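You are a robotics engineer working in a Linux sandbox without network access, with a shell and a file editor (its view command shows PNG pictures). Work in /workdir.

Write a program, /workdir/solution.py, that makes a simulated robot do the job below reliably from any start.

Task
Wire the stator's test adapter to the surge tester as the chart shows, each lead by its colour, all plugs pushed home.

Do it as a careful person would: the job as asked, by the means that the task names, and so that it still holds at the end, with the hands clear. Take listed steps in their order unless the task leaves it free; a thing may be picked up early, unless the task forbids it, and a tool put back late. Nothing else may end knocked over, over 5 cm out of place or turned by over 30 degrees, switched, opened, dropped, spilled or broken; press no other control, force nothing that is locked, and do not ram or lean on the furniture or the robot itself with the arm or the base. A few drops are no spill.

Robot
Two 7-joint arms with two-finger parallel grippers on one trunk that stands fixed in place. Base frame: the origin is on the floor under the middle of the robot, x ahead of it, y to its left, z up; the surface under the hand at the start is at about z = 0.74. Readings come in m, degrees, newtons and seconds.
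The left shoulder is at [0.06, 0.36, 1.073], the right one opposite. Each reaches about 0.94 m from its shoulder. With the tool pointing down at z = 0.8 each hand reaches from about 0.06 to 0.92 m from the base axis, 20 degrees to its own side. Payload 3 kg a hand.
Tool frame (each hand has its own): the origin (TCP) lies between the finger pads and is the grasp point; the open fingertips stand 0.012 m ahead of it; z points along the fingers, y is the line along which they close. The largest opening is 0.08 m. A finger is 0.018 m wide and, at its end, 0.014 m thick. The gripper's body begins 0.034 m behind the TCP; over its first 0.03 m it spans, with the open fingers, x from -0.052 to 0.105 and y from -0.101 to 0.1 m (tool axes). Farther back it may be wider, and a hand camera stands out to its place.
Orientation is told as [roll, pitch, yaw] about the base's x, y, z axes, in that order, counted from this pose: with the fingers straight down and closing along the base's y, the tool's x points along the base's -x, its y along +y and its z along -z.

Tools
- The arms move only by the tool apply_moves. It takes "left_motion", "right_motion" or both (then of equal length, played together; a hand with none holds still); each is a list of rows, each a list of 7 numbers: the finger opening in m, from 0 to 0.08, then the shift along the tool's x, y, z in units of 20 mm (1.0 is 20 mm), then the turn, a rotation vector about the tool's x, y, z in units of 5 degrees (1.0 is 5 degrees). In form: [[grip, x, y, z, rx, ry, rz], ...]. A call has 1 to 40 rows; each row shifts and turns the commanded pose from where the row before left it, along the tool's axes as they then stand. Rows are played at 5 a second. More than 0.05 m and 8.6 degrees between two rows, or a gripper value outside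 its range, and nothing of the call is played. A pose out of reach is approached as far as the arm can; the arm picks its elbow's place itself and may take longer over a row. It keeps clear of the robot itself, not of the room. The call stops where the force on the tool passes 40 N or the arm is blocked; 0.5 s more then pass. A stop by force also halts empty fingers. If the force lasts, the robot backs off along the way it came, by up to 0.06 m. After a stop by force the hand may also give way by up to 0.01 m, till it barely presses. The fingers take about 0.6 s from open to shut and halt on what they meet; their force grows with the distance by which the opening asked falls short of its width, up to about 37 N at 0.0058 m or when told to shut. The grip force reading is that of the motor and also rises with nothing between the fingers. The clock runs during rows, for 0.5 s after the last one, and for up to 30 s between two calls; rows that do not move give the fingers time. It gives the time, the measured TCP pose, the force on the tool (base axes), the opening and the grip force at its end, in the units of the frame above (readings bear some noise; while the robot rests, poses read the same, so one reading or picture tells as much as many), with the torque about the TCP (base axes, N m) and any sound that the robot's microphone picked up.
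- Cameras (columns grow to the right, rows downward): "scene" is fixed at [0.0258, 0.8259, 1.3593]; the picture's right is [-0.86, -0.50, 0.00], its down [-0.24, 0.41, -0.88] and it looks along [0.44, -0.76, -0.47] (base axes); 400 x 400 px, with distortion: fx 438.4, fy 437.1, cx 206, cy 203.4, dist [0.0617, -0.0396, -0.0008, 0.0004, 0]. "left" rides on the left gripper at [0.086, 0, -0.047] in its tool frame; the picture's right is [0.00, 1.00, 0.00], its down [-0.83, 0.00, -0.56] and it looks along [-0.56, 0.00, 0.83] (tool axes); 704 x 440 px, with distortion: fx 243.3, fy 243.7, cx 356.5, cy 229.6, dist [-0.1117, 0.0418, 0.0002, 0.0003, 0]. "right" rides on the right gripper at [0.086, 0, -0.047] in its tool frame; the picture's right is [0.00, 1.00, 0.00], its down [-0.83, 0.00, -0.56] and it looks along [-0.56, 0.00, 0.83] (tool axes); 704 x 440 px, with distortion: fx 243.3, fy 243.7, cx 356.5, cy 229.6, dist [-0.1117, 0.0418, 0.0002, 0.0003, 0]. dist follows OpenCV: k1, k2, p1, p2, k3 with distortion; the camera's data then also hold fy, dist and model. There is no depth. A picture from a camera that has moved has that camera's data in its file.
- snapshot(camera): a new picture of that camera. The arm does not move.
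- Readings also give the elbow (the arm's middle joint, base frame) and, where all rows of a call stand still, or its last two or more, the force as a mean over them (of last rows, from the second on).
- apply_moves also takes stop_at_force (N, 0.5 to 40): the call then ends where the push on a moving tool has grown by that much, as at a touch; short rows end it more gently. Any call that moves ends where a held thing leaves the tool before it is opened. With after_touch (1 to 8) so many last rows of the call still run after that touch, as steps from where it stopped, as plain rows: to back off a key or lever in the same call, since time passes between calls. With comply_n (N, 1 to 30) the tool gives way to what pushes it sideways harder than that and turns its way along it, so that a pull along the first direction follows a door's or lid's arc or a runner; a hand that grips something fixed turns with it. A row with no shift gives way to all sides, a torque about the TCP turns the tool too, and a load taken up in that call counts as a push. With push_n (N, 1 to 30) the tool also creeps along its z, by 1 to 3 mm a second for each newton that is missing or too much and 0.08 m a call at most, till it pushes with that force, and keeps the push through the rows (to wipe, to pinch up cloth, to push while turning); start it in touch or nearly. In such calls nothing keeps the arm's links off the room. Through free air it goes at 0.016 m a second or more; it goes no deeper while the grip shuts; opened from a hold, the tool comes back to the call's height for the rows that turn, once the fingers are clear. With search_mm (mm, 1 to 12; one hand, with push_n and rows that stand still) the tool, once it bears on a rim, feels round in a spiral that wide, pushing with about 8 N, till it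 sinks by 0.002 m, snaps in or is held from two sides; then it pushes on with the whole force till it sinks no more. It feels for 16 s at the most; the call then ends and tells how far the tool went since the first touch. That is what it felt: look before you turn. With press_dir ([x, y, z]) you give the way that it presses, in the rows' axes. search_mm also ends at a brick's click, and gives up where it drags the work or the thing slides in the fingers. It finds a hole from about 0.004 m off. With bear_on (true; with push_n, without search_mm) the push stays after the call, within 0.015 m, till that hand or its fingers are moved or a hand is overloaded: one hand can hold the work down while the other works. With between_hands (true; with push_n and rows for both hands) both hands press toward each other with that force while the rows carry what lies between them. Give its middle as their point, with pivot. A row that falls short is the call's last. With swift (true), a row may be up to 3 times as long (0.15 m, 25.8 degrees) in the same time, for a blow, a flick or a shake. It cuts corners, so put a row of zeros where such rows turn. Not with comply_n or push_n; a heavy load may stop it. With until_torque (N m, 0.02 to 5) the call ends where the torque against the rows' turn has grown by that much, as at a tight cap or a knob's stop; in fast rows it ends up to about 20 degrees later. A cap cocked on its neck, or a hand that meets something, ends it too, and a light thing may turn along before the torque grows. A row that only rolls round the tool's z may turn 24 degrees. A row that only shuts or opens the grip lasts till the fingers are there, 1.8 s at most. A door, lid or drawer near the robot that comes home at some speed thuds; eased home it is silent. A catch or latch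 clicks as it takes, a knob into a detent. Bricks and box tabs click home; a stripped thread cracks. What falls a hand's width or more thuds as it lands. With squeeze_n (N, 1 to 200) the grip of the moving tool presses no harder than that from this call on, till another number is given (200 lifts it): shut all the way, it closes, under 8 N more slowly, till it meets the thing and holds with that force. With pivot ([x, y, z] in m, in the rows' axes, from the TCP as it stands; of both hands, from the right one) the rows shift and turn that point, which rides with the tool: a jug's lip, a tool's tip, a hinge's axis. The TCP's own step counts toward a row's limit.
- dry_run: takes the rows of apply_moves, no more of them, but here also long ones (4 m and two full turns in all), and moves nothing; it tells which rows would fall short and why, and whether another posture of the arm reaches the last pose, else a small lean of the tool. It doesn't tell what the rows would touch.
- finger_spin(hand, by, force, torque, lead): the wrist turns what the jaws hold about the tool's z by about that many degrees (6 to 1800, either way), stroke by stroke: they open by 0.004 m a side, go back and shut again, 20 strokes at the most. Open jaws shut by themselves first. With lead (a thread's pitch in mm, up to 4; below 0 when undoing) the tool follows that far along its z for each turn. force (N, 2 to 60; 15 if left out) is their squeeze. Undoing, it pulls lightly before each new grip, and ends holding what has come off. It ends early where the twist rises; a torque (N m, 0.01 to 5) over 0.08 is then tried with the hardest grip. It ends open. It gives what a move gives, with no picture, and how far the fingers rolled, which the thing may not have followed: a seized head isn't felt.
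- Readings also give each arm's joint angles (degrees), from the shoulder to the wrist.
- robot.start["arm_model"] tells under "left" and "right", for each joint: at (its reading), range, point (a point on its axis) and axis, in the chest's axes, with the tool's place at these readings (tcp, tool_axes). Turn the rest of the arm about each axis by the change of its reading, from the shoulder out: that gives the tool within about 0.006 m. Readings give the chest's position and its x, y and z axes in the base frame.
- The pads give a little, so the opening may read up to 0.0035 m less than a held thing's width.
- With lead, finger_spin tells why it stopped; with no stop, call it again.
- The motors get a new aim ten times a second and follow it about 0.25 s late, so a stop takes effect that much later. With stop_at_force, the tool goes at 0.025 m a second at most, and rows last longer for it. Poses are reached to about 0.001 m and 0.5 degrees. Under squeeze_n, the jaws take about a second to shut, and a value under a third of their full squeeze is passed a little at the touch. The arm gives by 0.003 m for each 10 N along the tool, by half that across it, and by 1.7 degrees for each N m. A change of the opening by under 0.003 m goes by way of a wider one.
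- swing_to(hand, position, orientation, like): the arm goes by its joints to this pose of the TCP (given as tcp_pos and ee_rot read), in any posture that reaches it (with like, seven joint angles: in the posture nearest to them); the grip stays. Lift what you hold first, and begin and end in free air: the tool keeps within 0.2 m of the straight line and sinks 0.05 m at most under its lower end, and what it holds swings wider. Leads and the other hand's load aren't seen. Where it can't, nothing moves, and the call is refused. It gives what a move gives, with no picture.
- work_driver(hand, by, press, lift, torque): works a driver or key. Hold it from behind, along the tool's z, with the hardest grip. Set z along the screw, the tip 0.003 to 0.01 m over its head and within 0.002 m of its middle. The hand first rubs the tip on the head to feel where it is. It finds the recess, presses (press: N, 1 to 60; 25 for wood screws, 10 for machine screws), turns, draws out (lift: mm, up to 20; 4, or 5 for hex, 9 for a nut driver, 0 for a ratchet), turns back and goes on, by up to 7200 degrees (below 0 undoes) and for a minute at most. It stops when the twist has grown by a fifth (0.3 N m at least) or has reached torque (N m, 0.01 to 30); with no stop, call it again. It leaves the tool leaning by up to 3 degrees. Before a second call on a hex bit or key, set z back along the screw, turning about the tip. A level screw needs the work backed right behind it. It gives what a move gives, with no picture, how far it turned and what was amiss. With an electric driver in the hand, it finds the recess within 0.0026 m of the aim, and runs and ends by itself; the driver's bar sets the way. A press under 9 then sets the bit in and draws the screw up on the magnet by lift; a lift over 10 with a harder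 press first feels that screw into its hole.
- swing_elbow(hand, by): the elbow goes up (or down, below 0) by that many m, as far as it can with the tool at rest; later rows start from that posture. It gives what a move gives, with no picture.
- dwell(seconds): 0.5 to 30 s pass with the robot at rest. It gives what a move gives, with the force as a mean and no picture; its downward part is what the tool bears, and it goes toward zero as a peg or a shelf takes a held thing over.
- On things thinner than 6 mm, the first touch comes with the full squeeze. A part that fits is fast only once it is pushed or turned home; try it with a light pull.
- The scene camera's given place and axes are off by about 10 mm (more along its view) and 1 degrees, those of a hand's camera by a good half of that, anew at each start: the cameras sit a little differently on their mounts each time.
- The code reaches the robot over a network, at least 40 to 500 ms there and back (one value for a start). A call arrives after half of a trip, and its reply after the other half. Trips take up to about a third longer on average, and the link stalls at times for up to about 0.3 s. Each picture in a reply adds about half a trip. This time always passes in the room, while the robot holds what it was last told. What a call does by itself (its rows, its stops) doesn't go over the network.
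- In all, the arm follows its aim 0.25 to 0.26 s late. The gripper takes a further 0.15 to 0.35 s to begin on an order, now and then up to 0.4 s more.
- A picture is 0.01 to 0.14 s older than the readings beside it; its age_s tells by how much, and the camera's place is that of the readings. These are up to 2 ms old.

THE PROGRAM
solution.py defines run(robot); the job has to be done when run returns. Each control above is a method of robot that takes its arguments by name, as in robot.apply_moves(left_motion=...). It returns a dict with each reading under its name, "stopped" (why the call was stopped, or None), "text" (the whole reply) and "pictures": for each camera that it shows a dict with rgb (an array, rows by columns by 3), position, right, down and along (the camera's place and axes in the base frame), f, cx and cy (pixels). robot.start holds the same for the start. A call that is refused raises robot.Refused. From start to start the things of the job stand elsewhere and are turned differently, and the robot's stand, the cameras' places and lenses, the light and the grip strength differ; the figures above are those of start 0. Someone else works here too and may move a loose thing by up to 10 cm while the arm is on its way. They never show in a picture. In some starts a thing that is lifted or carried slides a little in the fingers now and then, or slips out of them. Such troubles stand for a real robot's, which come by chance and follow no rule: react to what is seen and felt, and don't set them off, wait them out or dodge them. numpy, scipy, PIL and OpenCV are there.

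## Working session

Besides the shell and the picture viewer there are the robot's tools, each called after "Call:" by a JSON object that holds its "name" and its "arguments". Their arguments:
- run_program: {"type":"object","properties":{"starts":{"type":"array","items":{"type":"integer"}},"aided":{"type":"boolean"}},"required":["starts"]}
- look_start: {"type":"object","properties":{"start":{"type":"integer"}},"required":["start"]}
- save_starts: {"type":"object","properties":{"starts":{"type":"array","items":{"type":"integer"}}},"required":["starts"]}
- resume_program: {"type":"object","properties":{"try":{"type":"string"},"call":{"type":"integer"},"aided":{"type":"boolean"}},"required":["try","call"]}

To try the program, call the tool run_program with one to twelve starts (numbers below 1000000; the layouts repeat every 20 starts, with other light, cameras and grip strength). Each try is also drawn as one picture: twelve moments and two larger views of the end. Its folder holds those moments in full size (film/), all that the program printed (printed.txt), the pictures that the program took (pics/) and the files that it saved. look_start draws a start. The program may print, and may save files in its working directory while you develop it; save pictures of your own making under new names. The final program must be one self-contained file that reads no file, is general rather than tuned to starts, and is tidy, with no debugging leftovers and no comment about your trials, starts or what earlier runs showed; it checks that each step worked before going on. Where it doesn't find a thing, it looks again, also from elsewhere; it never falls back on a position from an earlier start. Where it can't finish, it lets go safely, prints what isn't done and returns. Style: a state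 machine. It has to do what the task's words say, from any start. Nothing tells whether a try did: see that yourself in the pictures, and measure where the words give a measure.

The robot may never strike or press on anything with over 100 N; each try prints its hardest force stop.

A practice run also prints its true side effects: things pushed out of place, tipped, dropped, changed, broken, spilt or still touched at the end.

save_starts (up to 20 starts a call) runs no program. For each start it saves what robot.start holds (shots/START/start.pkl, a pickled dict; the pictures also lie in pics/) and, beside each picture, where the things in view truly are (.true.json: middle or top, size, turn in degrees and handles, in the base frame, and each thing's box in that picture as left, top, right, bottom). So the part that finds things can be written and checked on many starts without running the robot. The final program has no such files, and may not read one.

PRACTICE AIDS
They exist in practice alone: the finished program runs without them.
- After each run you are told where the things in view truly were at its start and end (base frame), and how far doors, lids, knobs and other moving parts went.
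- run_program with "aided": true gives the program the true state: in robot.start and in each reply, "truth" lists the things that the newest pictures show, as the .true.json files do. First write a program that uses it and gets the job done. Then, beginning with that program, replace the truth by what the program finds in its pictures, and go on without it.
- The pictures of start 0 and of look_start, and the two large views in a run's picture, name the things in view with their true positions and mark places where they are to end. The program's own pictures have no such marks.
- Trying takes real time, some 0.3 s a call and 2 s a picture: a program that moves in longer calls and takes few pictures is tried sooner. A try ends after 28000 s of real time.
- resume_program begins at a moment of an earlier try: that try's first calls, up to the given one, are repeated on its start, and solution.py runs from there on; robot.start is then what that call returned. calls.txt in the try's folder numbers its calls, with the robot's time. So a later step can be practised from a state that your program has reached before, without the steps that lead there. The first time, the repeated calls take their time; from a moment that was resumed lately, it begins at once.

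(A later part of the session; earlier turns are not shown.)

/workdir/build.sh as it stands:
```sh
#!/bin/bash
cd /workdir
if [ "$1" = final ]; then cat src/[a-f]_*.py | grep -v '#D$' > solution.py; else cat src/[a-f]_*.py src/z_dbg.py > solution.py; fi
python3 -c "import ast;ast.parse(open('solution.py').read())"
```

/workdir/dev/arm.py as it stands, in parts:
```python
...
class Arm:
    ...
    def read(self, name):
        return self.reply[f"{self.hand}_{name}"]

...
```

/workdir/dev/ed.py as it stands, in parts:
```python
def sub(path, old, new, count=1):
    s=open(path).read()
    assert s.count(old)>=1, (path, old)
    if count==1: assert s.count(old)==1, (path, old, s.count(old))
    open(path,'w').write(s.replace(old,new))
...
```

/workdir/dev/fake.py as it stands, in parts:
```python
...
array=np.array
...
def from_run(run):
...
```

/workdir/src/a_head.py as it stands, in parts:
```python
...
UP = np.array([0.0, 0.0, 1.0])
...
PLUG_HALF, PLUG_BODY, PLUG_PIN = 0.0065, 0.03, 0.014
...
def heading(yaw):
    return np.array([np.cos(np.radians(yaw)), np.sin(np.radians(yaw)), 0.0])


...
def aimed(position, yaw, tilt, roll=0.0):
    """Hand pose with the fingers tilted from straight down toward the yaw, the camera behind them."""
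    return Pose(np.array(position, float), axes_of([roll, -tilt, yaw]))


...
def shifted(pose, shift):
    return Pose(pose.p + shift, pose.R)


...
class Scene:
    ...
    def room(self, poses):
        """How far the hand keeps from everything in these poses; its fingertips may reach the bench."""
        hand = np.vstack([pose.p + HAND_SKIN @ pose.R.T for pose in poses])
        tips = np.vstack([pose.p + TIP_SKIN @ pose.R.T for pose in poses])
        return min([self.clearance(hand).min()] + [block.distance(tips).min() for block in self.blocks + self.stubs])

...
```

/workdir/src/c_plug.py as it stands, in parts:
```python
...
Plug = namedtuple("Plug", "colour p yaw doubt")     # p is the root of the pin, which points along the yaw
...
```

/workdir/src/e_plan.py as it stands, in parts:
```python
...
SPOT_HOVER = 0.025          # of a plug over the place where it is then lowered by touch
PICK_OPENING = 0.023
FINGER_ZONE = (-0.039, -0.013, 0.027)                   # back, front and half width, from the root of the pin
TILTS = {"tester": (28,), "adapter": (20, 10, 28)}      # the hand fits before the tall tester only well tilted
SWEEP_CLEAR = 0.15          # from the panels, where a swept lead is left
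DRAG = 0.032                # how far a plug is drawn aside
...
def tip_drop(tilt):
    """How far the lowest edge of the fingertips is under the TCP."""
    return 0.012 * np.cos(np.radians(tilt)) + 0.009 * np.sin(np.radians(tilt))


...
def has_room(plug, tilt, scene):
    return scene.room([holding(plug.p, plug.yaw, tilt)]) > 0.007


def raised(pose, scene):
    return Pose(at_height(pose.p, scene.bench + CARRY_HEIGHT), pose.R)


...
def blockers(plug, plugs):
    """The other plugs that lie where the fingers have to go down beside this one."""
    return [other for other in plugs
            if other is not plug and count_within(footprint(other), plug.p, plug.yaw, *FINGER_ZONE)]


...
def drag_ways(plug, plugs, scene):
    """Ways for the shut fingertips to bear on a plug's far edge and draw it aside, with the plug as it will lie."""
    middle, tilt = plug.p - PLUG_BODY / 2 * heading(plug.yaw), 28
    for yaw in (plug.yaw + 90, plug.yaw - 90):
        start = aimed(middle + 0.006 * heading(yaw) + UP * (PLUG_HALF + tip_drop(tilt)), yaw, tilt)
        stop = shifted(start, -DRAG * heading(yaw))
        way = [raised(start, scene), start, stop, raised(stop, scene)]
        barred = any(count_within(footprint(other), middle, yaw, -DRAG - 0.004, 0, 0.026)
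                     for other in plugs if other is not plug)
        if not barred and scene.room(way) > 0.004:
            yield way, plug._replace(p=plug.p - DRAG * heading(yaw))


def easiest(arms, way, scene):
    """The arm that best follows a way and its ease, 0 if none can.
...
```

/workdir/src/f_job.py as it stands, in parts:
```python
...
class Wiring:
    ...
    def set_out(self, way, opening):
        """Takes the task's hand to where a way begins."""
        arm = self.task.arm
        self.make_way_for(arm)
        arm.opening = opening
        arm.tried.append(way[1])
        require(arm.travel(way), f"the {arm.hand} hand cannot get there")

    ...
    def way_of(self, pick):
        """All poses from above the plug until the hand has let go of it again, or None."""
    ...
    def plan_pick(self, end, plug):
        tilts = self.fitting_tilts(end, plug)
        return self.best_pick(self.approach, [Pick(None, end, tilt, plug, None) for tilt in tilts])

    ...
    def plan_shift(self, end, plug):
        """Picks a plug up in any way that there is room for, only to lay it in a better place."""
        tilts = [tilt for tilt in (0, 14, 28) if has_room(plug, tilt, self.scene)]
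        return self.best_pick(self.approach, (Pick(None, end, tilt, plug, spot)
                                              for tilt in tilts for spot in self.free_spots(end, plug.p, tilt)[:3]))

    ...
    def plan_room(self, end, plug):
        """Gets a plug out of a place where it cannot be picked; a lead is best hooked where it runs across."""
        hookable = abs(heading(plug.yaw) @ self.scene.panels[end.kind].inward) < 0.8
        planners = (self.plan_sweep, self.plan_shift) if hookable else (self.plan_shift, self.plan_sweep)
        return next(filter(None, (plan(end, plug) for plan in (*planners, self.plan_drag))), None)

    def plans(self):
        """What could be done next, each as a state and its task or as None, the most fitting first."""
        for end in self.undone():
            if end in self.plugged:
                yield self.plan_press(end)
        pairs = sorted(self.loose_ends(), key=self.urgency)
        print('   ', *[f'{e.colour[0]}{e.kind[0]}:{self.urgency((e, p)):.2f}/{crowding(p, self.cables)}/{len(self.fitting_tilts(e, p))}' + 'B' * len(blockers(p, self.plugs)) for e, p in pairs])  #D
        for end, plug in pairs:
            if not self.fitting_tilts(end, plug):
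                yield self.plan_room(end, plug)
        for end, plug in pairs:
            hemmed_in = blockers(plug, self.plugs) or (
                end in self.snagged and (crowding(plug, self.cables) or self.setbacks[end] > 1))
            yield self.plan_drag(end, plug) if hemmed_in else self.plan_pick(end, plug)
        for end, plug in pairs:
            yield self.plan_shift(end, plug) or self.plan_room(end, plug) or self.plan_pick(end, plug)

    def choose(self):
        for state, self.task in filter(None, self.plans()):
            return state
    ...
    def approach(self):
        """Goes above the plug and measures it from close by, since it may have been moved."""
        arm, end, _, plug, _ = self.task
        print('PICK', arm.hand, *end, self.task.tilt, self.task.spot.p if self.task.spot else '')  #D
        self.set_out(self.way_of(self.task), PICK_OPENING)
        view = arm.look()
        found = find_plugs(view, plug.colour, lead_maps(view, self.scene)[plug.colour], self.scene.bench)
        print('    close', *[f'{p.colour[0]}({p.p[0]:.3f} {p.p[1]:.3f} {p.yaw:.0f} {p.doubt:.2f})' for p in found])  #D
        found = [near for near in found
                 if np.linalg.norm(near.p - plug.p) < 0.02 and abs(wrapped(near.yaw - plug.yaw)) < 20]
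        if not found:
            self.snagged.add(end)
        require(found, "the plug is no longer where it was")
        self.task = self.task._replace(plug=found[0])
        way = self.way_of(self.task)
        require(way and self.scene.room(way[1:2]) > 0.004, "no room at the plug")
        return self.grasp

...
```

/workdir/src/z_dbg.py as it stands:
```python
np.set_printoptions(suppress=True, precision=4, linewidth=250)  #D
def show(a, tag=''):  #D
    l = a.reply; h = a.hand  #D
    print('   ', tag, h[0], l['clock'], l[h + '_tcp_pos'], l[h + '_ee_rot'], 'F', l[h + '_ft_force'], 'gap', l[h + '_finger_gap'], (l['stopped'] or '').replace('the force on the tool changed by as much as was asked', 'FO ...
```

```bash
cd /workdir && cat dev/crop.py; cat dev/resume.py; sed -n 215,250p runs/024_start411/calls.txt | cut -c1-150; cat src/c_plug.py
```

```text
# crop.py out cols scale x0 y0 x1 y1 files (hand pictures, turned upright)
import sys,cv2,numpy as np
out,cols,sc=sys.argv[1],int(sys.argv[2]),float(sys.argv[3]);x0,y0,x1,y1=map(int,sys.argv[4:8])
ims=[]
for f in sys.argv[8:]:
    i=cv2.rotate(cv2.imread(f),cv2.ROTATE_180)[y0:y1,x0:x1]
    i=cv2.resize(i,None,fx=sc,fy=sc,interpolation=cv2.INTER_CUBIC)
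    cv2.putText(i,f.split('/')[-1][:-4],(4,14),0,.5,(0,255,255),1); ims.append(i)
while len(ims)%cols: ims.append(0*ims[0])
cv2.imwrite(out,np.vstack([np.hstack(ims[k:k+cols]) for k in range(0,len(ims),cols)]))
# resume.py RUN body.py : builds solution.py = sources + state of that run + body (defines go(job))
import sys,re,glob,subprocess
subprocess.run('./build.sh',check=True)
exec(open('dev/off.py').read())
run,body=sys.argv[1:3]
txt=open(f'runs/{run}/printed.txt').read().split('\n')
cal=[l for l in txt if l.startswith('CAL')][-1];wir=[l for l in txt if l.startswith('WIRING')][-1][7:]
array=np.array
m,P=[eval(x) for x in re.findall(r'\{.*?\}',cal)]
for f in sorted(glob.glob(f'runs/{run}/pics/*_left.png'))[1:8]:
    c=find_chart(pic(f,m['left']),.74)
    if c: break
yaw=yaw_of(c.right)+90;foot=c.rows[0]-0.202*c.slope
open('solution.py','a').write(f'''
def run(robot):
    array=np.array
    job=Wiring(robot)
    job.scene.set_up({{k:Panel(k,*v) for k,v in {P!r}.items()}},Chart({foot!r},{yaw}))
    for a in job.arms: a.mount={m!r}[a.hand]
    job.wiring={wir}
    try: go(job)
    finally: print('\\n'*3000)
'''+open(body).read())
215 409.4 s apply_moves
216 409.6 s dry_run
217 414.3 s apply_moves
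218 414.4 s snapshot
219 414.7 s dry_run
220 417.6 s apply_moves
221 417.7 s snapshot
222 419.3 s dry_run
223 423.6 s apply_moves
224 423.9 s dry_run
225 427.4 s apply_moves
226 427.5 s snapshot
227 429.2 s apply_moves
228 430.9 s apply_moves
229 432.4 s apply_moves
230 432.5 s dry_run
231 436.0 s apply_moves
232 436.1 s snapshot
233 436.4 s dry_run
234 440.7 s apply_moves
235 440.8 s snapshot
236 443.6 s dry_run
237 446.6 s apply_moves
238 446.9 s dry_run
239 451.6 s apply_moves
240 451.7 s snapshot
241 453.4 s apply_moves
242 455.6 s apply_moves
243 457.0 s apply_moves
244 457.2 s dry_run
245 461.9 s apply_moves
246 462.1 s snapshot
247 462.4 s dry_run
248 465.2 s apply_moves
249 465.3 s snapshot
250 467.0 s dry_run
# ---------------------------------------------------------------- plugs and leads

Plug = namedtuple("Plug", "colour p yaw doubt")     # p is the root of the pin, which points along the yaw
CELL = 0.002
MAP = grid(np.zeros(3), heading(90), heading(0), np.arange(-0.9, 0.8, CELL), np.arange(0.14, 0.9, CELL))


def plug_parts():
    """Corners of a plug's body, of its sleeve and of a stub of its cable."""
    def ring(x, radius):
        angles = np.arange(8) * np.pi / 4
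        return np.column_stack([np.full(8, x), radius * np.cos(angles), radius * np.sin(angles)])

    signs = np.array(list(itertools.product((-1, 1), repeat=3)))
    body = np.vstack([signs * ([PLUG_BODY / 2, PLUG_HALF, PLUG_HALF] - 0.002 * (1 - axis)) for axis in np.eye(3)])
    return [body - [PLUG_BODY / 2, 0, 0], np.vstack([ring(-PLUG_BODY, 0.0052), ring(-0.042, 0.0026)]),
            np.vstack([ring(-0.042, 0.002), ring(-0.05, 0.002)])]


PLUG_PARTS = plug_parts()


def pointing(position, yaw, pitch=0.0):
    return Pose(position, Rotation.from_euler("yz", [-pitch, yaw], degrees=True).as_matrix())


def outline_distance(view, pose, pixels, parts=PLUG_PARTS):
    """Distance of the pixels from the outline of a plug, below 0 inside it."""
    out = []
    for part in parts:
        corners = view.project(pose.p + part @ pose.R.T)
        corners = corners[cv2.convexHull(corners.astype(np.float32), returnPoints=False)[:, 0]]
        normals = unit((np.roll(corners, -1, axis=0) - corners) @ [[0, -1], [1, 0]] + 1e-12)
        out.append((pixels @ normals.T - (corners * normals).sum(axis=1)).max(axis=1))
    return np.min(out, axis=0)


def window(view, colour, pose):
    """The pixels on and around a plug that no other colour covers, and their tints."""
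    margin = 0.005 * view.scale(pose.p) + 2
    corners = view.project(pose.p + np.vstack(PLUG_PARTS) @ pose.R.T)
    low = np.clip(corners.min(axis=0) - margin, 0, view.size).astype(int)
    high = np.clip(corners.max(axis=0) + margin, 0, view.size).astype(int)
    pixels = np.mgrid[low[0]:high[0], low[1]:high[1]].reshape(2, -1).T
    pixels = pixels[outline_distance(view, pose, pixels, PLUG_PARTS[:2]) < margin]
    pixels = pixels[sum(tint[pixels[:, 1], pixels[:, 0]] for name, tint in view.tints.items() if name != colour) < 0.3]
    return pixels, view.tints[colour][pixels[:, 1], pixels[:, 0]]


def fit_plug(views, colour, place, spread):
    """The numbers x for which a plug at place(x) best explains the pictures, and the share left unexplained."""
    x, misfit = np.zeros(len(spread)), 1.0
    for blur in (3.5, 2.2):
        seen = [(view, *window(view, colour, place(x))) for view in views]
        area = sum(tint.sum() for _, _, tint in seen)
        if area < 20:
            return x, 1.0

        def misses(x):
            pose = place(x)
            return np.concatenate([0.5 - 0.5 * np.tanh(2 * (outline_distance(view, pose, pixels) + 0.25) / blur) - tint
                                   for view, pixels, tint in seen] + [0.3 * x / spread])

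        x = x + least_squares(lambda step: misses(x + step), np.zeros(len(x)), x_scale=0.3 * spread, loss="soft_l1",
                              f_scale=0.3, ftol=2e-3, max_nfev=15).x
        misfit = float((misses(x)[:-len(x)] ** 2).sum() / area)
    return x, misfit


def fit_lying_plug(view, colour, middle, yaw):
    """The plug that lies flat near this middle of its body and this yaw."""
    def place(x):
        return pointing(middle + [x[0], x[1], 0] + PLUG_BODY / 2 * heading(yaw + x[2]), yaw + x[2])

    x, misfit = fit_plug([view], colour, place, np.array([0.01, 0.01, 20]))
    return Plug(colour, place(x).p, wrapped(yaw + x[2]), misfit)


def lead_maps(view, scene):
    """For each colour, its tint on those cells of the bench that the picture shows from above."""
    points = MAP + UP * (scene.bench + 0.005)
    rays = unit(points - view.position)
    shown = (rays[..., 2] < -0.45) & (rays @ view.axes[:, 2] > 0.4)
    maps = {}
    for colour, tint in view.tints.items():
        maps[colour] = np.clip(view.sample(tint, points), 0, 1) * shown
        some = maps[colour] > 0.1
        maps[colour][some] *= ~np.any([block.hides(view.position, points[some]) for block in scene.blocks], axis=0)
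    return maps


def find_plugs(view, colour, tint, bench):
    """The plugs of one colour that lie on the bench: thick places of the lead that have a plug's outline."""
    thick = cv2.GaussianBlur(tint, (0, 0), 0.005 / CELL)
    peaks = np.argwhere((thick > 0.55) & (thick == cv2.dilate(thick, np.ones((17, 17)))))
    plugs = []
    for peak in sorted(map(tuple, peaks), key=lambda peak: -thick[peak])[:5]:
        cells = MAP[thick > 0.75 * thick[peak]]
        cells = cells[np.linalg.norm(cells - MAP[peak], axis=1) < 0.024]
        middle = at_height(cells.mean(axis=0), bench + PLUG_HALF)
        yaw = yaw_of(np.linalg.svd(cells - cells.mean(axis=0), full_matrices=False)[2][0])
        fits = [fit_lying_plug(view, colour, middle, yaw + turn) for turn in (0, 180)]
        if min(fit.doubt for fit in fits) > 0.06:
            fits += [fit_lying_plug(view, colour, middle, yaw + turn) for turn in (90, 270)]
        plug = min(fits, key=lambda fit: fit.doubt)
        if plug.doubt < 0.25 and view.shows(plug.p, 6) and view.shows(plug.p - 0.045 * heading(plug.yaw), 6):
            plugs.append(plug)
    return plugs


def standing_out(views, colour, panel, index):
    """How far a plug of this colour stands out of a socket from being home, or None if there is none."""
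    fits = []
    for out in (0.0, 0.008):
        def place(x):
            root = panel.sockets[index] - (out + x[0]) * panel.inward + x[1] * panel.right + x[2] * UP
            return Pose(root, Rotation.from_euler("xz", [x[3], panel.yaw], degrees=True).as_matrix())

        x, misfit = fit_plug(views, colour, place, np.array([0.01, 0.0001, 0.0001, 30]))
        fits.append((misfit, out + x[0]))
    misfit, out = min(fits)
    return out if misfit < 0.2 and out < PLUG_PIN + 0.002 else None


def distinct(plugs):
    """The surest sighting of each plug, two of a colour at most."""
    kept = []
    for plug in sorted(plugs, key=lambda plug: plug.doubt):
        same = [other for other in kept if other.colour == plug.colour]
        if len(same) < 2 and all(np.linalg.norm(other.p - plug.p) > 0.04 for other in same):
            kept.append(plug)
    return kept


def count_within(points, origin, yaw, back, front, half_width):
    """How many of the points lie over a rectangle of the bench that runs along the yaw."""
    along, across = (points - origin) @ heading(yaw), (points - origin) @ heading(yaw + 90)
    return int(((along > back) & (along < front) & (abs(across) < half_width)).sum())


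def footprint(plug):
    """Points round the edge of a lying plug, from its sleeve to the tip of its pin."""
    along = np.arange(-0.036, PLUG_PIN, 0.003)
    half = np.select([along < -PLUG_BODY, along <= 0], [0.004, PLUG_HALF], 0.002)
    return np.vstack([plug.p + np.outer(along, heading(plug.yaw)) + np.outer(half, heading(plug.yaw + side))
                      for side in (-90, 90)])
```

View /workdir/runs/024_start411/pics/241_right.png

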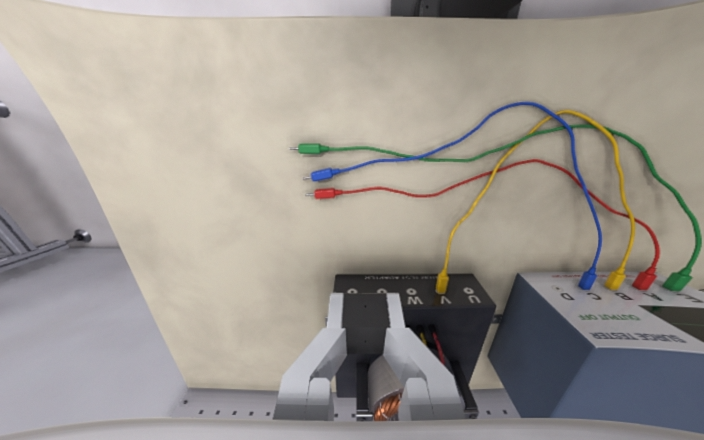

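```bash
cd /workdir && cat dev/off.py dev/fake.py; cat dev/t20.py; grep -m2 -E '^(CAL|WIRING)' runs/024_start411/printed.txt | cut -c1-900
```

```text
import pickle,time,os
exec(open('solution.py').read())
class R: pass
def setup(i,mk=None):
    r=R();r.start=pickle.load(open(f'shots/{i}/start.pkl','rb'))
    if mk: r=mk(r.start)
    J=Wiring(r)
    L={n:(h,p) for n,h,p,_ in pickle.load(open(f'data/{i}/log.pkl','rb'))};cal=pickle.load(open(f'data/{i}/cal.pkl','rb'))
    if not os.path.exists(f'data/cal{i}.pkl'):
        V={n:View(p,cal[h[0]][0]) for n,(h,p) in L.items()}
        S=Scene();S.set_up({k:Panel(k,*v) for k,v in {**cal['l'][1],**cal['r'][1]}.items()},None)
        m,P,d=adjust([s for n in V if 'cal' in n for s in sight_sockets(L[n][0],V[n],S)],S.panels)
        pickle.dump((m,{k:(p.centre,p.yaw) for k,p in P.items()}),open(f'data/cal{i}.pkl','wb'))
    m,P=pickle.load(open(f'data/cal{i}.pkl','rb'));V={n:View(p,m[h]) for n,(h,p) in L.items()}
    J.scene.set_up({k:Panel(k,*v) for k,v in P.items()},find_chart(V['chart0'],.74))
    J.wiring={End(c,k):j for c,js in zip(('red','yellow','blue','green'),((1,0),(2,1),(3,2),(0,4))) for k,j in zip(INSTRUMENTS,js)}
    J.take_in([V['l_over'],V['r_over']]);return J,V
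import json,glob
def pic(path,mount=np.zeros(6)):
    j=json.load(open(path[:-4]+'.json'));j['rgb']=cv2.imread(path)[...,::-1];return View(j,np.array(mount))
np.set_printoptions(suppress=True,precision=4,linewidth=200)
exec(open('dev/off.py').read())
import re
array=np.array
class Fake:
    class Refused(Exception): pass
    def __init__(s,start):
        s.start=start;s.r={k:v for k,v in start.items()};s.r['stopped']=None;s.r['text']='';s.ch={h:Chain(start,h) for h in('left','right')};s.log=[]
    def set(s,h,q):
        p,R=s.ch[h].forward(q)[:2];s.r=dict(s.r)
        s.r[h+'_joint angles']=np.degrees(q[0]).tolist();s.r[h+'_tcp_pos']=p[0].tolist();s.r[h+'_ee_rot']=Rotation.from_matrix(R[0]@DOWN).as_euler('xyz',degrees=True).tolist();return s.r
    def sim(s,h,rows):
        q=np.radians([s.r[h+'_joint angles']]);p=np.array(s.r[h+'_tcp_pos']);R=axes_of(s.r[h+'_ee_rot']);c=s.ch[h]
        for r in rows:
            P=Pose(p+R@np.array(r[1:4])*.02,R@Rotation.from_rotvec(np.array(r[4:])*5,degrees=True).as_matrix())
            for x in between([Pose(p,R),P],0.02,5):
                q2,e=c.solve(q,x,4)
                if e[0]>2e-3 or (q2[0]<c.limits[:,0]).any() or (q2[0]>c.limits[:,1]).any() or q2[0,3]>np.radians(165): return q,False
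                q=q2
            p,R=P
        return q,True
    def apply_moves(s,**k):
        h='left' if 'left_motion' in k else 'right';q,ok=s.sim(h,k[h+'_motion']);s.log.append('m%d'%len(k[h+'_motion'])+'' if ok else 'mX');return s.set(h,q)
    def dry_run(s,**k):
        h='left' if 'left_motion' in k else 'right';return {'text':'every row is in reach' if s.sim(h,k[h+'_motion'])[1] else 'would fall short'}
    def swing_to(s,hand,position,orientation,like):
        s.log.append('S');return s.set(hand,np.radians([like]))
def from_run(run):
    txt=open(f'runs/{run}/printed.txt').read().split('\n')
    m,P=[eval(x) for x in re.findall(r'\{.*?\}',[l for l in txt if l.startswith('CAL')][-1])]
    P={k:Panel(k,*v) for k,v in P.items()}
    for f in sorted(glob.glob(f'runs/{run}/pics/*_left.png'))[1:9]:
        c=find_chart(pic(f,m['left']),P['tester'].centre[2]-.05)
        if c: break
    F=Fake(pickle.load(open('shots/%d/start.pkl'%(int(run.split('start')[1])%20),'rb')));J=Wiring(F);J.scene.set_up(P,c)
    J.wiring=eval([l for l in txt if l.startswith('WIRING')][-1][7:])
    for a in J.arms: a.mount=m[a.hand]
    return J,F
exec(open('dev/off.py').read())
for i in range(20):
    J,V=setup(i);t2=time.time();o=[]
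    for e,p in sorted(J.loose_ends(),key=J.urgency):
        if J.fitting_tilts(e,p):
            k=J.plan_pick(e,p);o.append(e.colour[0]+e.kind[0]+':'+(f'{k[1].arm.hand[0].upper()}{k[1].tilt}' if k else f'NONE{p.p[:2]}{p.yaw:.0f}'))
        else:
            k=J.plan_sweep(e,p);o.append(e.colour[0]+e.kind[0]+':'+(f's{np.linalg.norm(k[1].way[1].p-p.p)*100:.0f}' if k else 'NOSWEEP'))
        o[-1]+='B'*len(blockers(p,J.plugs))+('h' if J.plan_shift(e,p) else '')
    print(i,*o,'moved',chart_has_moved(V['l_over'],J.scene.chart),len(J.free_spots(e,p.p,28)),'t %.1f'%(time.time()-t2))
for e in J.wiring: 
    s=J.seat(e,TILTS[e.kind][0]);print(e,J.scene.room([s]),J.scene.room([shifted(s,0.007*heading(0))]))
CAL [('l', 't', 5), ('l', 't', 5), ('l', 't', 5), ('l', 't', 5), ('l', 'a', 5), ('r', 'a', 5), ('r', 'a', 5), ('r', 'a', 5), ('r', 'a', 5), ('r', 't', 5)] {'left': array([ 0.0082, -0.0013, -0.0003, -0.0034, -0.0013, -0.0111]), 'right': array([-0.0027,  0.0074, -0.0022, -0.0043,  0.001 , -0.002 ])} {'tester': (array([0.5852, 0.0651, 0.7902]), -0.07413567506458256), 'adapter': (array([ 0.5853, -0.265 ,  0.7902]), -0.10508882968613835)} 0.00027659721336616784
WIRING {End(colour='red', kind='tester'): 1, End(colour='yellow', kind='tester'): 2, End(colour='blue', kind='tester'): 3, End(colour='green', kind='tester'): 0, End(colour='red', kind='adapter'): 0, End(colour='yellow', kind='adapter'): 1, End(colour='blue', kind='adapter'): 2, End(colour='green', kind='adapter'): 4}
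```

```bash
cd /workdir && cat > dev/t40.py <<'EOF'
exec(open('dev/fake.py').read())
J,F=from_run('024_start411')
def way(plug,yaw,tilt):
    middle=plug.p-PLUG_BODY/2*heading(plug.yaw)
    start=aimed(middle+0.006*heading(yaw)+UP*(PLUG_HALF+tip_drop(tilt)),yaw,tilt);stop=shifted(start,-DRAG*heading(yaw))
    return [raised(start,J.scene),start,stop,raised(stop,J.scene)]
for pyaw in(-90,0):
  for turn in (90,-90):
    print('plug yaw',pyaw,'hand yaw',pyaw+turn)
    for x in (0.3,0.34,0.38,0.42,0.46,0.5):
        o=[]
        for y in (-0.55,-0.48,-0.42,-0.35,-0.2,0,0.2):
            p=Plug('red',np.array([x,y,J.scene.bench+PLUG_HALF]),pyaw,0);s=''
            for t in (28,14,2):
                w=way(p,pyaw+turn,t)
                a,e=easiest(J.arms,w,J.scene) if J.scene.room(w)>0.004 else (None,-1)
                s+=a.hand[0] if e>0 else '.' if e==0 else '#'
            o.append(s)
        print(x,*o)
EOF
python3 dev/t40.py
```

```text
plug yaw -90 hand yaw 0
0.3 .rr ... ll. lll lll rrr rrr
0.34 rrr .rr l.r lll lll rrr rrr
0.38 rrr r.r ..r lll lll rrr rrr
0.42 rrr r.r r.r lll lll rrr rrr
0.46 rrr rrr rrr rlr lll rrr lrr
0.5 rrr rrr rrr rrr rrr rrr lll
plug yaw -90 hand yaw -180
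0.3 rr. r.r r.r lll lll rrr rrr
0.34 rrr rr. r.r rll lll rrr lrr
0.38 rrr rrr rr. rrl rll rrr lrr
0.42 rrr rrr rrr rrr rrl lrr llr
0.46 rrr rrr rrr ### ### ### #ll
0.5 rrr #rr #rr ### ### ### ##l
plug yaw 0 hand yaw 90
0.3 r.. ..r .r. rrl lll lll rrr
0.34 rr. r.r ..r .rr lll lll rrr
0.38 rrr rr. r.r .rr lll lll rrr
0.42 rrr rrr rrr rrr lll lll llr
0.46 rrr rrr rrr rrr rrr rll lll
0.5 rrr rrr rr# ### ### ### ###
plug yaw 0 hand yaw -90
0.3 rrr rrr rr. lrl lll rrr rrr
0.34 rrr rrr rrr lll lll rrr rrr
0.38 rrr rrr lrr lll lll rrr rrr
0.42 rrr rrr rrr rrr rrl rrr rrr
0.46 rrr rrr rrr rrr rrr lrr lll
0.5 rrr rrr ### ### ### ### ###
```

```bash
cd /workdir && cp -r src bak/src_024 && cat dev/ed.py && cat > dev/e50.py <<'EOF'
exec(open('dev/ed.py').read())
sub(E,'''    middle, tilt = plug.p - PLUG_BODY / 2 * heading(plug.yaw), 28
    for yaw in (plug.yaw + 90, plug.yaw - 90):
''','''    middle = plug.p - PLUG_BODY / 2 * heading(plug.yaw)
    for tilt, yaw in itertools.product((28, 14, 0), (plug.yaw + 90, plug.yaw - 90)):
''')
sub(E,'''PICK_OPENING = 0.023
''','''PICK_OPENING = 0.023
TIGHT_OPENING = 0.018       # where another plug lies close by
''')
sub(F,'''        self.set_out(self.way_of(self.task), PICK_OPENING)
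''','''        self.set_out(self.way_of(self.task), TIGHT_OPENING if blockers(plug, self.plugs) else PICK_OPENING)
''')
sub(F,'''        tilts = [tilt for tilt in (0, 14, 28) if has_room(plug, tilt, self.scene)]
''','''        if end in self.snagged and blockers(plug, self.plugs):
            return None
        tilts = [tilt for tilt in (0, 14, 28) if has_room(plug, tilt, self.scene)]
''')
sub(F,'''            yield self.plan_shift(end, plug) or self.plan_room(end, plug) or self.plan_pick(end, plug)
''','''            yield self.plan_shift(end, plug) or self.plan_room(end, plug)
        for end, plug in pairs:
            yield self.plan_pick(end, plug)
''')
EOF
python3 dev/e50.py && ./build.sh && python3 dev/t20.py | cut -c1-150
```

```text
def sub(path, old, new, count=1):
    s=open(path).read()
    assert s.count(old)>=1, (path, old)
    if count==1: assert s.count(old)==1, (path, old, s.count(old))
    open(path,'w').write(s.replace(old,new))
A,B,C,D,E,F=['src/'+n+'.py' for n in 'a_head b_view c_plug d_arm e_plan f_job'.split()]
0 ya:s8 ra:s8 rt:R28h ba:L20h bt:R28h yt:R28h gt:R28h ga:R20h moved False 40 t 3.3
1 rt:s24 ra:s21 ba:R10h yt:s8h bt:s8 ya:s8 ga:R20h gt:L28h moved False 40 t 1.7
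2 rt:s8 ya:R20h bt:R28h ba:R20h yt:R28h ra:R20h gt:R28h ga:R20h moved False 40 t 2.2
3 rt:s8 ra:s8 yt:R28h ya:s8 ba:L20h bt:R28h ga:R20h gt:R28h moved True 40 t 3.0
4 yt:s8 rt:s8 ya:R20 ra:s8 bt:R28h ba:s8h gt:R28h ga:R20h moved True 40 t 3.6
5 rt:s8 ra:s8h yt:L28h ba:L20h bt:R28h ya:s8 ga:NONE[ 0.2646 -0.4415]-99h gt:R28h moved True 40 t 3.4
6 ra:s8 rt:s8 ba:R20h bt:L28h yt:R28h ya:L20h gt:R28h ga:R20h moved False 40 t 2.8
7 rt:L28h yt:L28h ba:R20h ya:R20h bt:R28h ra:s8 gt:R28h ga:R20h moved True 40 t 3.8
8 ra:s8 rt:s9h bt:R28h ba:R20h ya:R20h yt:L28h gt:R28h ga:R20h moved True 40 t 3.2
9 rt:s8 ra:s8 ya:R20h yt:R28h ba:L20h bt:R28h gt:R28h ga:R20h moved True 40 t 4.5
10 rt:s21 ra:R10h yt:s8h bt:R28h ba:R20h ya:s8 gt:L28h ga:R20h moved True 40 t 2.1
11 rt:s8 ya:s8 yt:R28h ra:R10h ba:L20h bt:R28h ga:R20h gt:R28h moved True 40 t 4.5
12 rt:s8 ra:s8h ya:L20h yt:R28h ba:R20h bt:R28h ga:NONE[ 0.2844 -0.4514]-96h gt:R28h moved True 40 t 4.4
13 rt:s8 ya:R20h ra:R20h yt:R28h ba:L20h bt:R28h ga:R20h gt:R28h moved False 40 t 4.7
14 rt:s20 ra:s8h ya:R20h yt:L28h ba:R20h bt:L28h gt:R28h ga:R20h moved True 40 t 3.1
15 yt:s8 ya:R20 rt:s8h ba:R20h bt:L28h ra:R20h ga:R20h gt:R28h moved True 40 t 5.9
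16 rt:s10 ra:R20h yt:L28h bt:R28h ba:L20h ya:R20h ga:L20h gt:R28h moved True 40 t 3.6
17 rt:s23 ra:s8 yt:s8 ya:R20h ba:R20h bt:R28h gt:R28h ga:R20h moved True 40 t 2.0
18 rt:s8 yt:R28h ra:R20h ba:R20h ya:R20h bt:L28h gt:L28h ga:s8 moved True 40 t 3.0
19 rt:s8 ra:s23 ya:s8 yt:L28h bt:R28h ba:R20h ga:NONE[ 0.3021 -0.4504]-98h gt:R28h moved True 40 t 4.7
End(colour='red', kind='tester') 0.0046213601850585845 -0.002378639804672761
End(colour='red', kind='adapter') 0.015438524693018735 0.008438528100508713
End(colour='yellow', kind='tester') 0.004621360185058543 -0.0023786398046727886
End(colour='yellow', kind='adapter') 0.015438524693018735 0.008438528100508741
End(colour='blue', kind='tester') 0.004621360185058515 -0.00237863980467283
End(colour='blue', kind='adapter') 0.015438524693018763 0.008438528100508769
End(colour='green', kind='tester') 0.004621360185058501 -0.00237863980467283
End(colour='green', kind='adapter') 0.01543852469301879 0.008438528100508796
```

```bash
cd /workdir && grep -c 'CHART MOVED' runs/024_start*/printed.txt; cat src/b_view.py; cat dev/odd.sh
```

```text
runs/024_start1017/printed.txt:0
runs/024_start108/printed.txt:0
runs/024_start1118/printed.txt:0
runs/024_start1219/printed.txt:0
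runs/024_start209/printed.txt:0
runs/024_start310/printed.txt:0
runs/024_start411/printed.txt:0
runs/024_start512/printed.txt:0
runs/024_start613/printed.txt:0
runs/024_start714/printed.txt:0
runs/024_start815/printed.txt:0
runs/024_start916/printed.txt:0
# ---------------------------------------------------------------- pictures

class View:
    """A picture with the pose of its camera, corrected by the error of its mount (shift, turn)."""

    def __init__(self, picture, mount):
        self.picture = picture
        self.rgb = np.ascontiguousarray(picture["rgb"])
        self.grey = self.rgb.astype(np.float32).mean(axis=2)
        self.size = np.array(self.grey.shape[::-1])
        self.focal = np.array([picture["f"], picture.get("fy", picture["f"])])
        self.centre = np.array([picture["cx"], picture["cy"]])
        self.dist = np.array(picture.get("dist", np.zeros(5)), float)
        self.set_mount(mount)

    def set_mount(self, mount):
        axes = np.column_stack([self.picture[name] for name in ("right", "down", "along")])
        self.position = np.array(self.picture["position"]) + axes @ mount[:3]
        self.axes = axes @ Rotation.from_rotvec(mount[3:]).as_matrix()

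    def distort(self, flat):
        k1, k2, p1, p2, k3 = self.dist
        x, y = flat[..., 0], flat[..., 1]
        r2 = x * x + y * y
        radial = 1 + r2 * (k1 + r2 * (k2 + r2 * k3))
        return np.stack([x * radial + 2 * p1 * x * y + p2 * (r2 + 2 * x * x),
                         y * radial + 2 * p2 * x * y + p1 * (r2 + 2 * y * y)], axis=-1)

    def project(self, points):
        local = (np.asarray(points) - self.position) @ self.axes
        flat = np.clip(local[..., :2] / np.maximum(local[..., 2:], 1e-4), -4, 4)
        return self.distort(flat) * self.focal + self.centre

    def rays(self, pixels):
        seen = (np.asarray(pixels, float) - self.centre) / self.focal
        flat = seen.copy()
        for _ in range(25):
            flat += 0.7 * (seen - self.distort(flat))
        return unit(np.concatenate([flat, np.ones_like(flat[..., :1])], axis=-1) @ self.axes.T)

    def shows(self, point, border):
        pixel = self.project(point)
        return bool((pixel >= border).all() and (pixel < self.size - border).all())

    def scale(self, point):
        """Pixels per metre at a point."""
        return self.focal[0] / np.linalg.norm(point - self.position)

    def sample(self, image, points):
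        """The image's values at a grid of points in the room."""
        pixels = self.project(points).astype(np.float32)
        return cv2.remap(image, pixels[..., 0], pixels[..., 1], cv2.INTER_CUBIC)

    @cached_property
    def tints(self):
        """For each lead colour, how much of each pixel has it (0 to 1), whatever the colour cast."""
        rgb = self.rgb.astype(np.float32) + 4
        plain = rgb[(rgb.min(axis=2) > 0.65 * rgb.max(axis=2)) & (self.grey > 0.5 * np.median(self.grey))]
        rgb /= np.median(plain / plain.mean(axis=1, keepdims=True), axis=0)
        hue, saturation, _ = cv2.split(cv2.cvtColor(rgb, cv2.COLOR_RGB2HSV))
        return {colour: np.clip(2.5 - abs(wrapped(hue - middle)) / 10, 0, 1)
                * np.clip((saturation - faint) / (full - faint), 0, 1)
                for colour, (middle, faint, full) in LEAD_COLOURS.items()}


# ---------------------------------------------------------------- sockets

def dark_dots(view):
    """The pixels that stand out most as darker than everything close around them."""
    log = np.log(view.grey + 15)
    best = np.zeros_like(log)
    for radius in (2.0, 3.0, 4.5, 7.0):
        smooth = cv2.GaussianBlur(log, (0, 0), radius / 4)
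        ring = [cv2.warpAffine(smooth, np.float32([[1, 0, radius * np.cos(a)], [0, 1, 0.8 * radius * np.sin(a)]]),
                               log.shape[::-1], borderMode=cv2.BORDER_REPLICATE) for a in np.arange(8) * np.pi / 4]
        best = np.maximum(best, np.min(ring, axis=0) - smooth)
    rows, columns = np.nonzero((best > 0.04) & (best == cv2.dilate(best, np.ones((5, 5)))))
    return np.column_stack([columns, rows])[np.argsort(-best[rows, columns])[:400]].astype(float)


def match_socket(view, panel, point):
    """Pixel and likeness of the socket that lies within 3 mm of a point of the panel."""
    step, size, reach = 0.00025, 38, 12
    span = step * np.arange(-size - reach, size + reach + 1)
    patch = view.sample(view.grey, grid(point, panel.right, -UP, span, span))
    r = np.hypot(*np.meshgrid(span[reach:-reach], span[reach:-reach]))
    rim = 0.5 * (abs(r - 0.0074) < 0.0003) if panel.kind == "tester" else 0.8 * (r > 0.0075)
    model = cv2.GaussianBlur((1 - 0.9 * (r < 0.0025) - rim).astype(np.float32), (0, 0), 0.7 / view.scale(point) / step)
    score = cv2.matchTemplate(patch, model, cv2.TM_CCOEFF_NORMED)
    row, column = np.unravel_index(np.argmax(score), score.shape)
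    if not (0 < row < 2 * reach and 0 < column < 2 * reach):
        return view.project(point), 0.0

    def peak(a, b, c):
        return 0.5 * (a - c) / min(a - 2 * b + c, -1e-9)

    across = column - reach + peak(*score[row, column - 1:column + 2])
    down = row - reach + peak(*score[row - 1:row + 2, column])
    return view.project(point + step * (across * panel.right - down * UP)), float(score[row, column])


def label_patch(view, panel, socket):
    """The label above a socket, as dark print on a light ground."""
    points = grid(socket, panel.right, -UP, np.arange(-0.019, 0.019, 0.0005), np.arange(-0.03, -0.009, 0.0005))
    return view.sample(view.grey, points) * (1 if panel.kind == "tester" else -1)


def is_labelled(view, panel):
    """Whether print stands above each socket, as it does not above the holes of a pegboard."""
    tones = [np.percentile(abs(label_patch(view, panel, socket)[7:37, 22:55]), [12, 88]) for socket in panel.sockets]
    return all(dark < 0.8 * light for dark, light in tones)


def find_panels(view):
    """The best row of five sockets for each instrument that the picture shows."""
    dots = dark_dots(view)
    dots = dots[view.rays(dots)[:, 2] < -0.1]
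    rays = view.rays(dots)
    level = rays / -rays[:, 2:]
    span = level[None] - level[:, None]
    drop = 4 * SOCKET_PITCH / np.maximum(np.linalg.norm(span, axis=2), 1e-6)
    plausible = ((abs(view.position[2] - drop - SOCKET_HEIGHT - USUAL_BENCH) < 0.05)
                 & (-span[..., 1] > 1.5 * abs(span[..., 0])))
    panels, best = {}, dict.fromkeys(INSTRUMENTS, 0.7)
    for i, j in zip(*np.nonzero(plausible)):
        middle, yaw = view.position + drop[i, j] * (level[i] + level[j]) / 2, yaw_of(span[i, j]) + 90
        for kind in INSTRUMENTS:
            panel = Panel(kind, middle, yaw)
            misses = np.linalg.norm(view.project(panel.sockets)[:, None] - dots, axis=2).min(axis=1)
            if misses.max() > 1.5 + 0.002 * view.scale(middle) or not is_labelled(view, panel):
                break
            likeness = np.mean([match_socket(view, panel, socket)[1] for socket in panel.sockets])
            if likeness > best[kind]:
                panels[kind], best[kind] = panel, likeness
    return panels


Sighting = namedtuple("Sighting", "hand view panel indices pixels")


def sight_sockets(hand, view, scene):
    """Where the picture plainly shows sockets of the known panels."""
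    out = []
    for kind, panel in find_panels(view).items():
        if np.linalg.norm(panel.centre - scene.panels[kind].centre) < 0.04:
            matches = {index: match_socket(view, panel, socket) for index, socket in enumerate(panel.sockets)
                       if unit(socket - view.position) @ panel.inward > 0.45 and view.shows(socket, 25)}
            indices = [index for index, (_, likeness) in matches.items() if likeness > 0.85]
            if indices:
                out.append(Sighting(hand, view, panel, indices, np.array([matches[index][0] for index in indices])))
    return out


def adjust(sightings, panels):
    """Mount errors of both cameras and poses of both panels that agree with all sightings, and the doubt left."""
    def unpack(x):
        places = zip(INSTRUMENTS, x[12:18].reshape(2, 3))
        return ({"left": x[:6], "right": x[6:12]},
                {kind: Panel(kind, at_height(place, x[18]), place[2]) for kind, place in places})

    def misses(x):
        mounts, placed = unpack(x)
        out = [0.1 * x[:12] / np.tile([0.004, 0.004, 0.008, 0.008, 0.008, 0.008], 2)]
        for seen in sightings:
            seen.view.set_mount(mounts[seen.hand])
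            out.append((seen.view.project(placed[seen.panel.kind].sockets[seen.indices]) - seen.pixels).ravel())
        return np.concatenate(out)

    first = [*np.zeros(12), *itertools.chain(*([*panels[kind].centre[:2], panels[kind].yaw] for kind in INSTRUMENTS)),
             panels["tester"].centre[2]]
    fit = least_squares(misses, first, loss="soft_l1", f_scale=0.4, x_scale="jac")
    noise = max(np.sqrt(np.mean(misses(fit.x)[12:] ** 2)), 0.1)
    doubt = noise * np.sqrt(np.diag(np.linalg.inv(fit.jac.T @ fit.jac + 1e-6 * np.eye(len(first)))))
    return *unpack(fit.x), doubt[[0, 1, 2, 6, 7, 8, 12, 13, 15, 16, 18]].max()


# ---------------------------------------------------------------- the chart

def stripes(view, colour):
    """Pixels of the left and right end of each straight, roughly level stripe of a colour."""
    _, labels, stats, _ = cv2.connectedComponentsWithStats((view.tints[colour] > 0.2).astype(np.uint8))
    out = []
    for label in np.nonzero(stats[1:, cv2.CC_STAT_AREA] > 60)[0] + 1:
        pixels = np.argwhere(labels == label)[:, ::-1].astype(float)
        middle = pixels.mean(axis=0)
        axes = np.linalg.svd(pixels - middle, full_matrices=False)[2]
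        along, across = ((pixels - middle) @ axes.T).T
        if 7 < np.ptp(along) / (3.5 * across.std() + 1e-6) < 45 and abs(axes[0, 0]) > 0.7:
            ends = middle + np.outer([along.min(), along.max()], axes[0])
            out.append(ends[np.argsort(-ends[:, 0])])               # hand cameras see the room upside down
    return out


def find_chart(view, bench):
    """The chart, known by its four coloured bars, or None."""
    for bars in itertools.product(*(stripes(view, colour) for colour in LEAD_COLOURS)):
        order = np.argsort([-bar[:, 1].mean() for bar in bars])
        ends = np.array(bars)[order]
        rays = view.rays(ends[-1])
        left, right = view.position + rays * (bench + 0.042 - view.position[2]) / rays[:, 2:]
        fit = least_squares(lambda x: (view.project(Chart(at_height(x, bench), x[2]).bars) - ends).ravel(),
                            [*(left + right)[:2] / 2, yaw_of(right - left) + 90], x_scale=[0.01, 0.01, 2], max_nfev=20)
        if abs(fit.fun).max() < 5:
            return Chart(at_height(fit.x, bench), fit.x[2], [list(LEAD_COLOURS)[i] for i in order])
    return None


def chart_has_moved(view, chart):
    """Whether a bar of the chart is missing from where the picture should show it."""
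    for colour, row in zip(chart.colours[2:], chart.rows[2:]):
        band = grid(row, chart.right, chart.slope, np.arange(-0.06, 0.06, 0.002), np.arange(-0.016, 0.016, 0.002))
        if not view.shows(band, 0) or np.mean(view.sample(view.tints[colour], band).max(axis=0) > 0.15) > 0.85:
            return False
    return True


def glyph(patch):
    """The dark print in a patch, cut to its bounds and scaled, so that two labels can be compared."""
    ink, paper = np.percentile(patch, [4, 75])
    dark = np.clip((paper - patch) / max(paper - ink, 1e-6), 0, 1).astype(np.float32)
    _, labels, stats, _ = cv2.connectedComponentsWithStats((dark > 0.5).astype(np.uint8))
    tall = np.nonzero(stats[1:, cv2.CC_STAT_HEIGHT] > 0.4 * len(patch))[0] + 1
    if len(tall) == 0:
        return np.zeros(24 * 24)
    x, y, width, height = cv2.boundingRect(np.isin(labels, tall).astype(np.uint8))
    cut = cv2.resize(dark[y:y + height, x:x + width], (24, 24), interpolation=cv2.INTER_AREA)
    cut = cv2.GaussianBlur(cut, (0, 0), 1.2).ravel()
    return unit(cut - cut.mean() + 1e-9)


def read_wiring(view, chart, sightings):
    """{(colour, instrument): index of its socket} for each name on the chart that plainly matches a label."""
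    wiring, across, down = {}, np.arange(-0.029, 0.029, 0.0008), np.arange(-0.022, 0.022, 0.0008)
    for kind, column in (("tester", -0.102), ("adapter", 0.102)):
        labels = [(index, glyph(label_patch(seen.view, seen.panel, seen.panel.sockets[index])))
                  for seen in sightings if seen.panel.kind == kind for index in seen.indices]
        for colour, row in zip(chart.colours, chart.rows):
            field = grid(row + column * chart.right, chart.right, -chart.slope, across, down)
            name = glyph(view.sample(view.grey, field))
            likeness = np.zeros(5)
            for index, label in labels:
                likeness[index] = max(likeness[index], label @ name)
            second, best = np.sort(likeness)[-2:]
            if best > 0.8 and best > second + 0.1:
                wiring[colour, kind] = int(np.argmax(likeness))
    return wiring


#!/bin/bash
# anomalies only
for r in "$@"; do echo "== $r: $(grep -c '^SURVEY' runs/$r/printed.txt) rounds; S$(grep -c '^SWEEP' runs/$r/printed.txt) D$(grep -c '^DRAG' runs/$r/printed.txt) P$(grep -c '^PICK' runs/$r/printed.txt) R$(grep -c '^PRESS' runs/$r/printed.txt) via$(grep -c '^    via' runs/$r/printed.txt)"
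grep -v '^$' runs/$r/printed.txt | grep "INJECTED\|Trouble\|DRY\|REFUSED\|STOPPED\|no view\|held up\|searched\|MOVED\|Not done\|shut again\|to spot\|set down\|Traceback\|Error\|heard: [^s]\|^PICK.*\[\|pushed short \([3-9]\|[1-9][0-9]\)" | sed 's/stopped in row/row/; s/ (left hand)//; s/ (right hand)//' | cut -c1-${W:-200}; done
```

Call:
{"name": "run_program", "arguments": {"starts": [411,2011,2031]}}

```text
start 411: the program ran to its end; ended at 628 s after 323 calls; force stops 0; side effects: none; picture: runs/025_start411/film.png
truly, at the start (base frame, m): red test lead middle [0.52, -0.114, 0.743]; red plug middle [0.56, 0.184, 0.746], turned -97.0 degrees; red plug middle [0.459, -0.407, 0.746], turned -130.0 degrees; yellow test lead middle [0.479, -0.05, 0.743]; yellow plug middle [0.389, 0.235, 0.746], turned 0.0 degrees; yellow plug middle [0.518, -0.339, 0.746], turned -16.0 degrees; blue test lead middle [0.367, -0.107, 0.743]; blue plug middle [0.318, 0.19, 0.746], turned 138.0 degrees; blue plug middle [0.419, -0.405, 0.746], turned -91.0 degrees; green test lead middle [0.435, -0.064, 0.743]; green plug middle [0.443, 0.292, 0.746], turned 176.0 degrees; green plug middle [0.382, -0.417, 0.746], turned 175.0 degrees
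truly, at the end (base frame, m): red test lead middle [0.438, -0.067, 0.76]; red plug middle [0.572, 0.11, 0.79], turned -62.0 degrees; red plug middle [0.572, -0.175, 0.79], turned 99.0 degrees; yellow test lead middle [0.425, -0.075, 0.76]; yellow plug middle [0.572, 0.065, 0.79], turned -45.0 degrees; yellow plug middle [0.572, -0.22, 0.79], turned -107.0 degrees; blue test lead middle [0.425, -0.116, 0.762]; blue plug middle [0.572, 0.02, 0.79], turned -64.0 degrees; blue plug middle [0.572, -0.265, 0.79], turned 165.0 degrees; green test lead middle [0.437, -0.102, 0.759]; green plug middle [0.572, 0.155, 0.79], turned -167.0 degrees; green plug middle [0.572, -0.355, 0.79], turned 110.0 degrees

start 2011: the program ran to its end; ended at 600 s after 303 calls; force stops 0; side effects: none; picture: runs/025_start2011/film.png
truly, at the start (base frame, m): red test lead middle [0.52, -0.114, 0.743]; red plug middle [0.56, 0.184, 0.746], turned -97.0 degrees; red plug middle [0.459, -0.407, 0.746], turned -130.0 degrees; yellow test lead middle [0.479, -0.05, 0.743]; yellow plug middle [0.389, 0.235, 0.746], turned 0.0 degrees; yellow plug middle [0.518, -0.339, 0.746], turned -16.0 degrees; blue test lead middle [0.367, -0.107, 0.743]; blue plug middle [0.318, 0.19, 0.746], turned 138.0 degrees; blue plug middle [0.419, -0.405, 0.746], turned -91.0 degrees; green test lead middle [0.435, -0.064, 0.743]; green plug middle [0.443, 0.292, 0.746], turned 176.0 degrees; green plug middle [0.382, -0.417, 0.746], turned 175.0 degrees; wiring chart middle [0.673, 0.405, 0.873], turned -66.0 degrees
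truly, at the end (base frame, m): red test lead middle [0.434, -0.065, 0.759]; red plug middle [0.572, 0.11, 0.79], turned -61.0 degrees; red plug middle [0.572, -0.175, 0.79], turned -166.0 degrees; yellow test lead middle [0.425, -0.082, 0.76]; yellow plug middle [0.572, 0.065, 0.79], turned -73.0 degrees; yellow plug middle [0.572, -0.22, 0.79], turned 176.0 degrees; blue test lead middle [0.428, -0.108, 0.762]; blue plug middle [0.572, 0.02, 0.79], turned 14.0 degrees; blue plug middle [0.572, -0.265, 0.79], turned 170.0 degrees; green test lead middle [0.438, -0.095, 0.761]; green plug middle [0.572, 0.155, 0.79], turned 61.0 degrees; green plug middle [0.572, -0.355, 0.79], turned 172.0 degrees

start 2031: the program ran to its end; ended at 569 s after 306 calls; force stops 0; side effects: none; picture: runs/025_start2031/film.png
truly, at the start (base frame, m): red test lead middle [0.52, -0.114, 0.743]; red plug middle [0.56, 0.184, 0.746], turned -97.0 degrees; red plug middle [0.459, -0.407, 0.746], turned -130.0 degrees; yellow test lead middle [0.479, -0.049, 0.743]; yellow plug middle [0.389, 0.235, 0.746], turned 0.0 degrees; yellow plug middle [0.519, -0.339, 0.746], turned -16.0 degrees; blue test lead middle [0.367, -0.107, 0.743]; blue plug middle [0.318, 0.19, 0.746], turned 138.0 degrees; blue plug middle [0.419, -0.405, 0.746], turned -91.0 degrees; green test lead middle [0.435, -0.063, 0.743]; green plug middle [0.443, 0.292, 0.746], turned 176.0 degrees; green plug middle [0.382, -0.417, 0.746], turned 175.0 degrees; wiring chart middle [0.673, 0.405, 0.873], turned -66.0 degrees
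truly, at the end (base frame, m): red test lead middle [0.434, -0.064, 0.759]; red plug middle [0.572, 0.11, 0.79], turned -77.0 degrees; red plug middle [0.572, -0.175, 0.79], turned 105.0 degrees; yellow test lead middle [0.425, -0.082, 0.761]; yellow plug middle [0.572, 0.065, 0.79], turned -25.0 degrees; yellow plug middle [0.572, -0.22, 0.79], turned 139.0 degrees; blue test lead middle [0.428, -0.109, 0.762]; blue plug middle [0.572, 0.02, 0.79], turned -71.0 degrees; blue plug middle [0.572, -0.265, 0.79], turned -132.0 degrees; green test lead middle [0.437, -0.095, 0.761]; green plug middle [0.572, 0.155, 0.79], turned -148.0 degrees; green plug middle [0.572, -0.355, 0.79], turned -112.0 degrees
```

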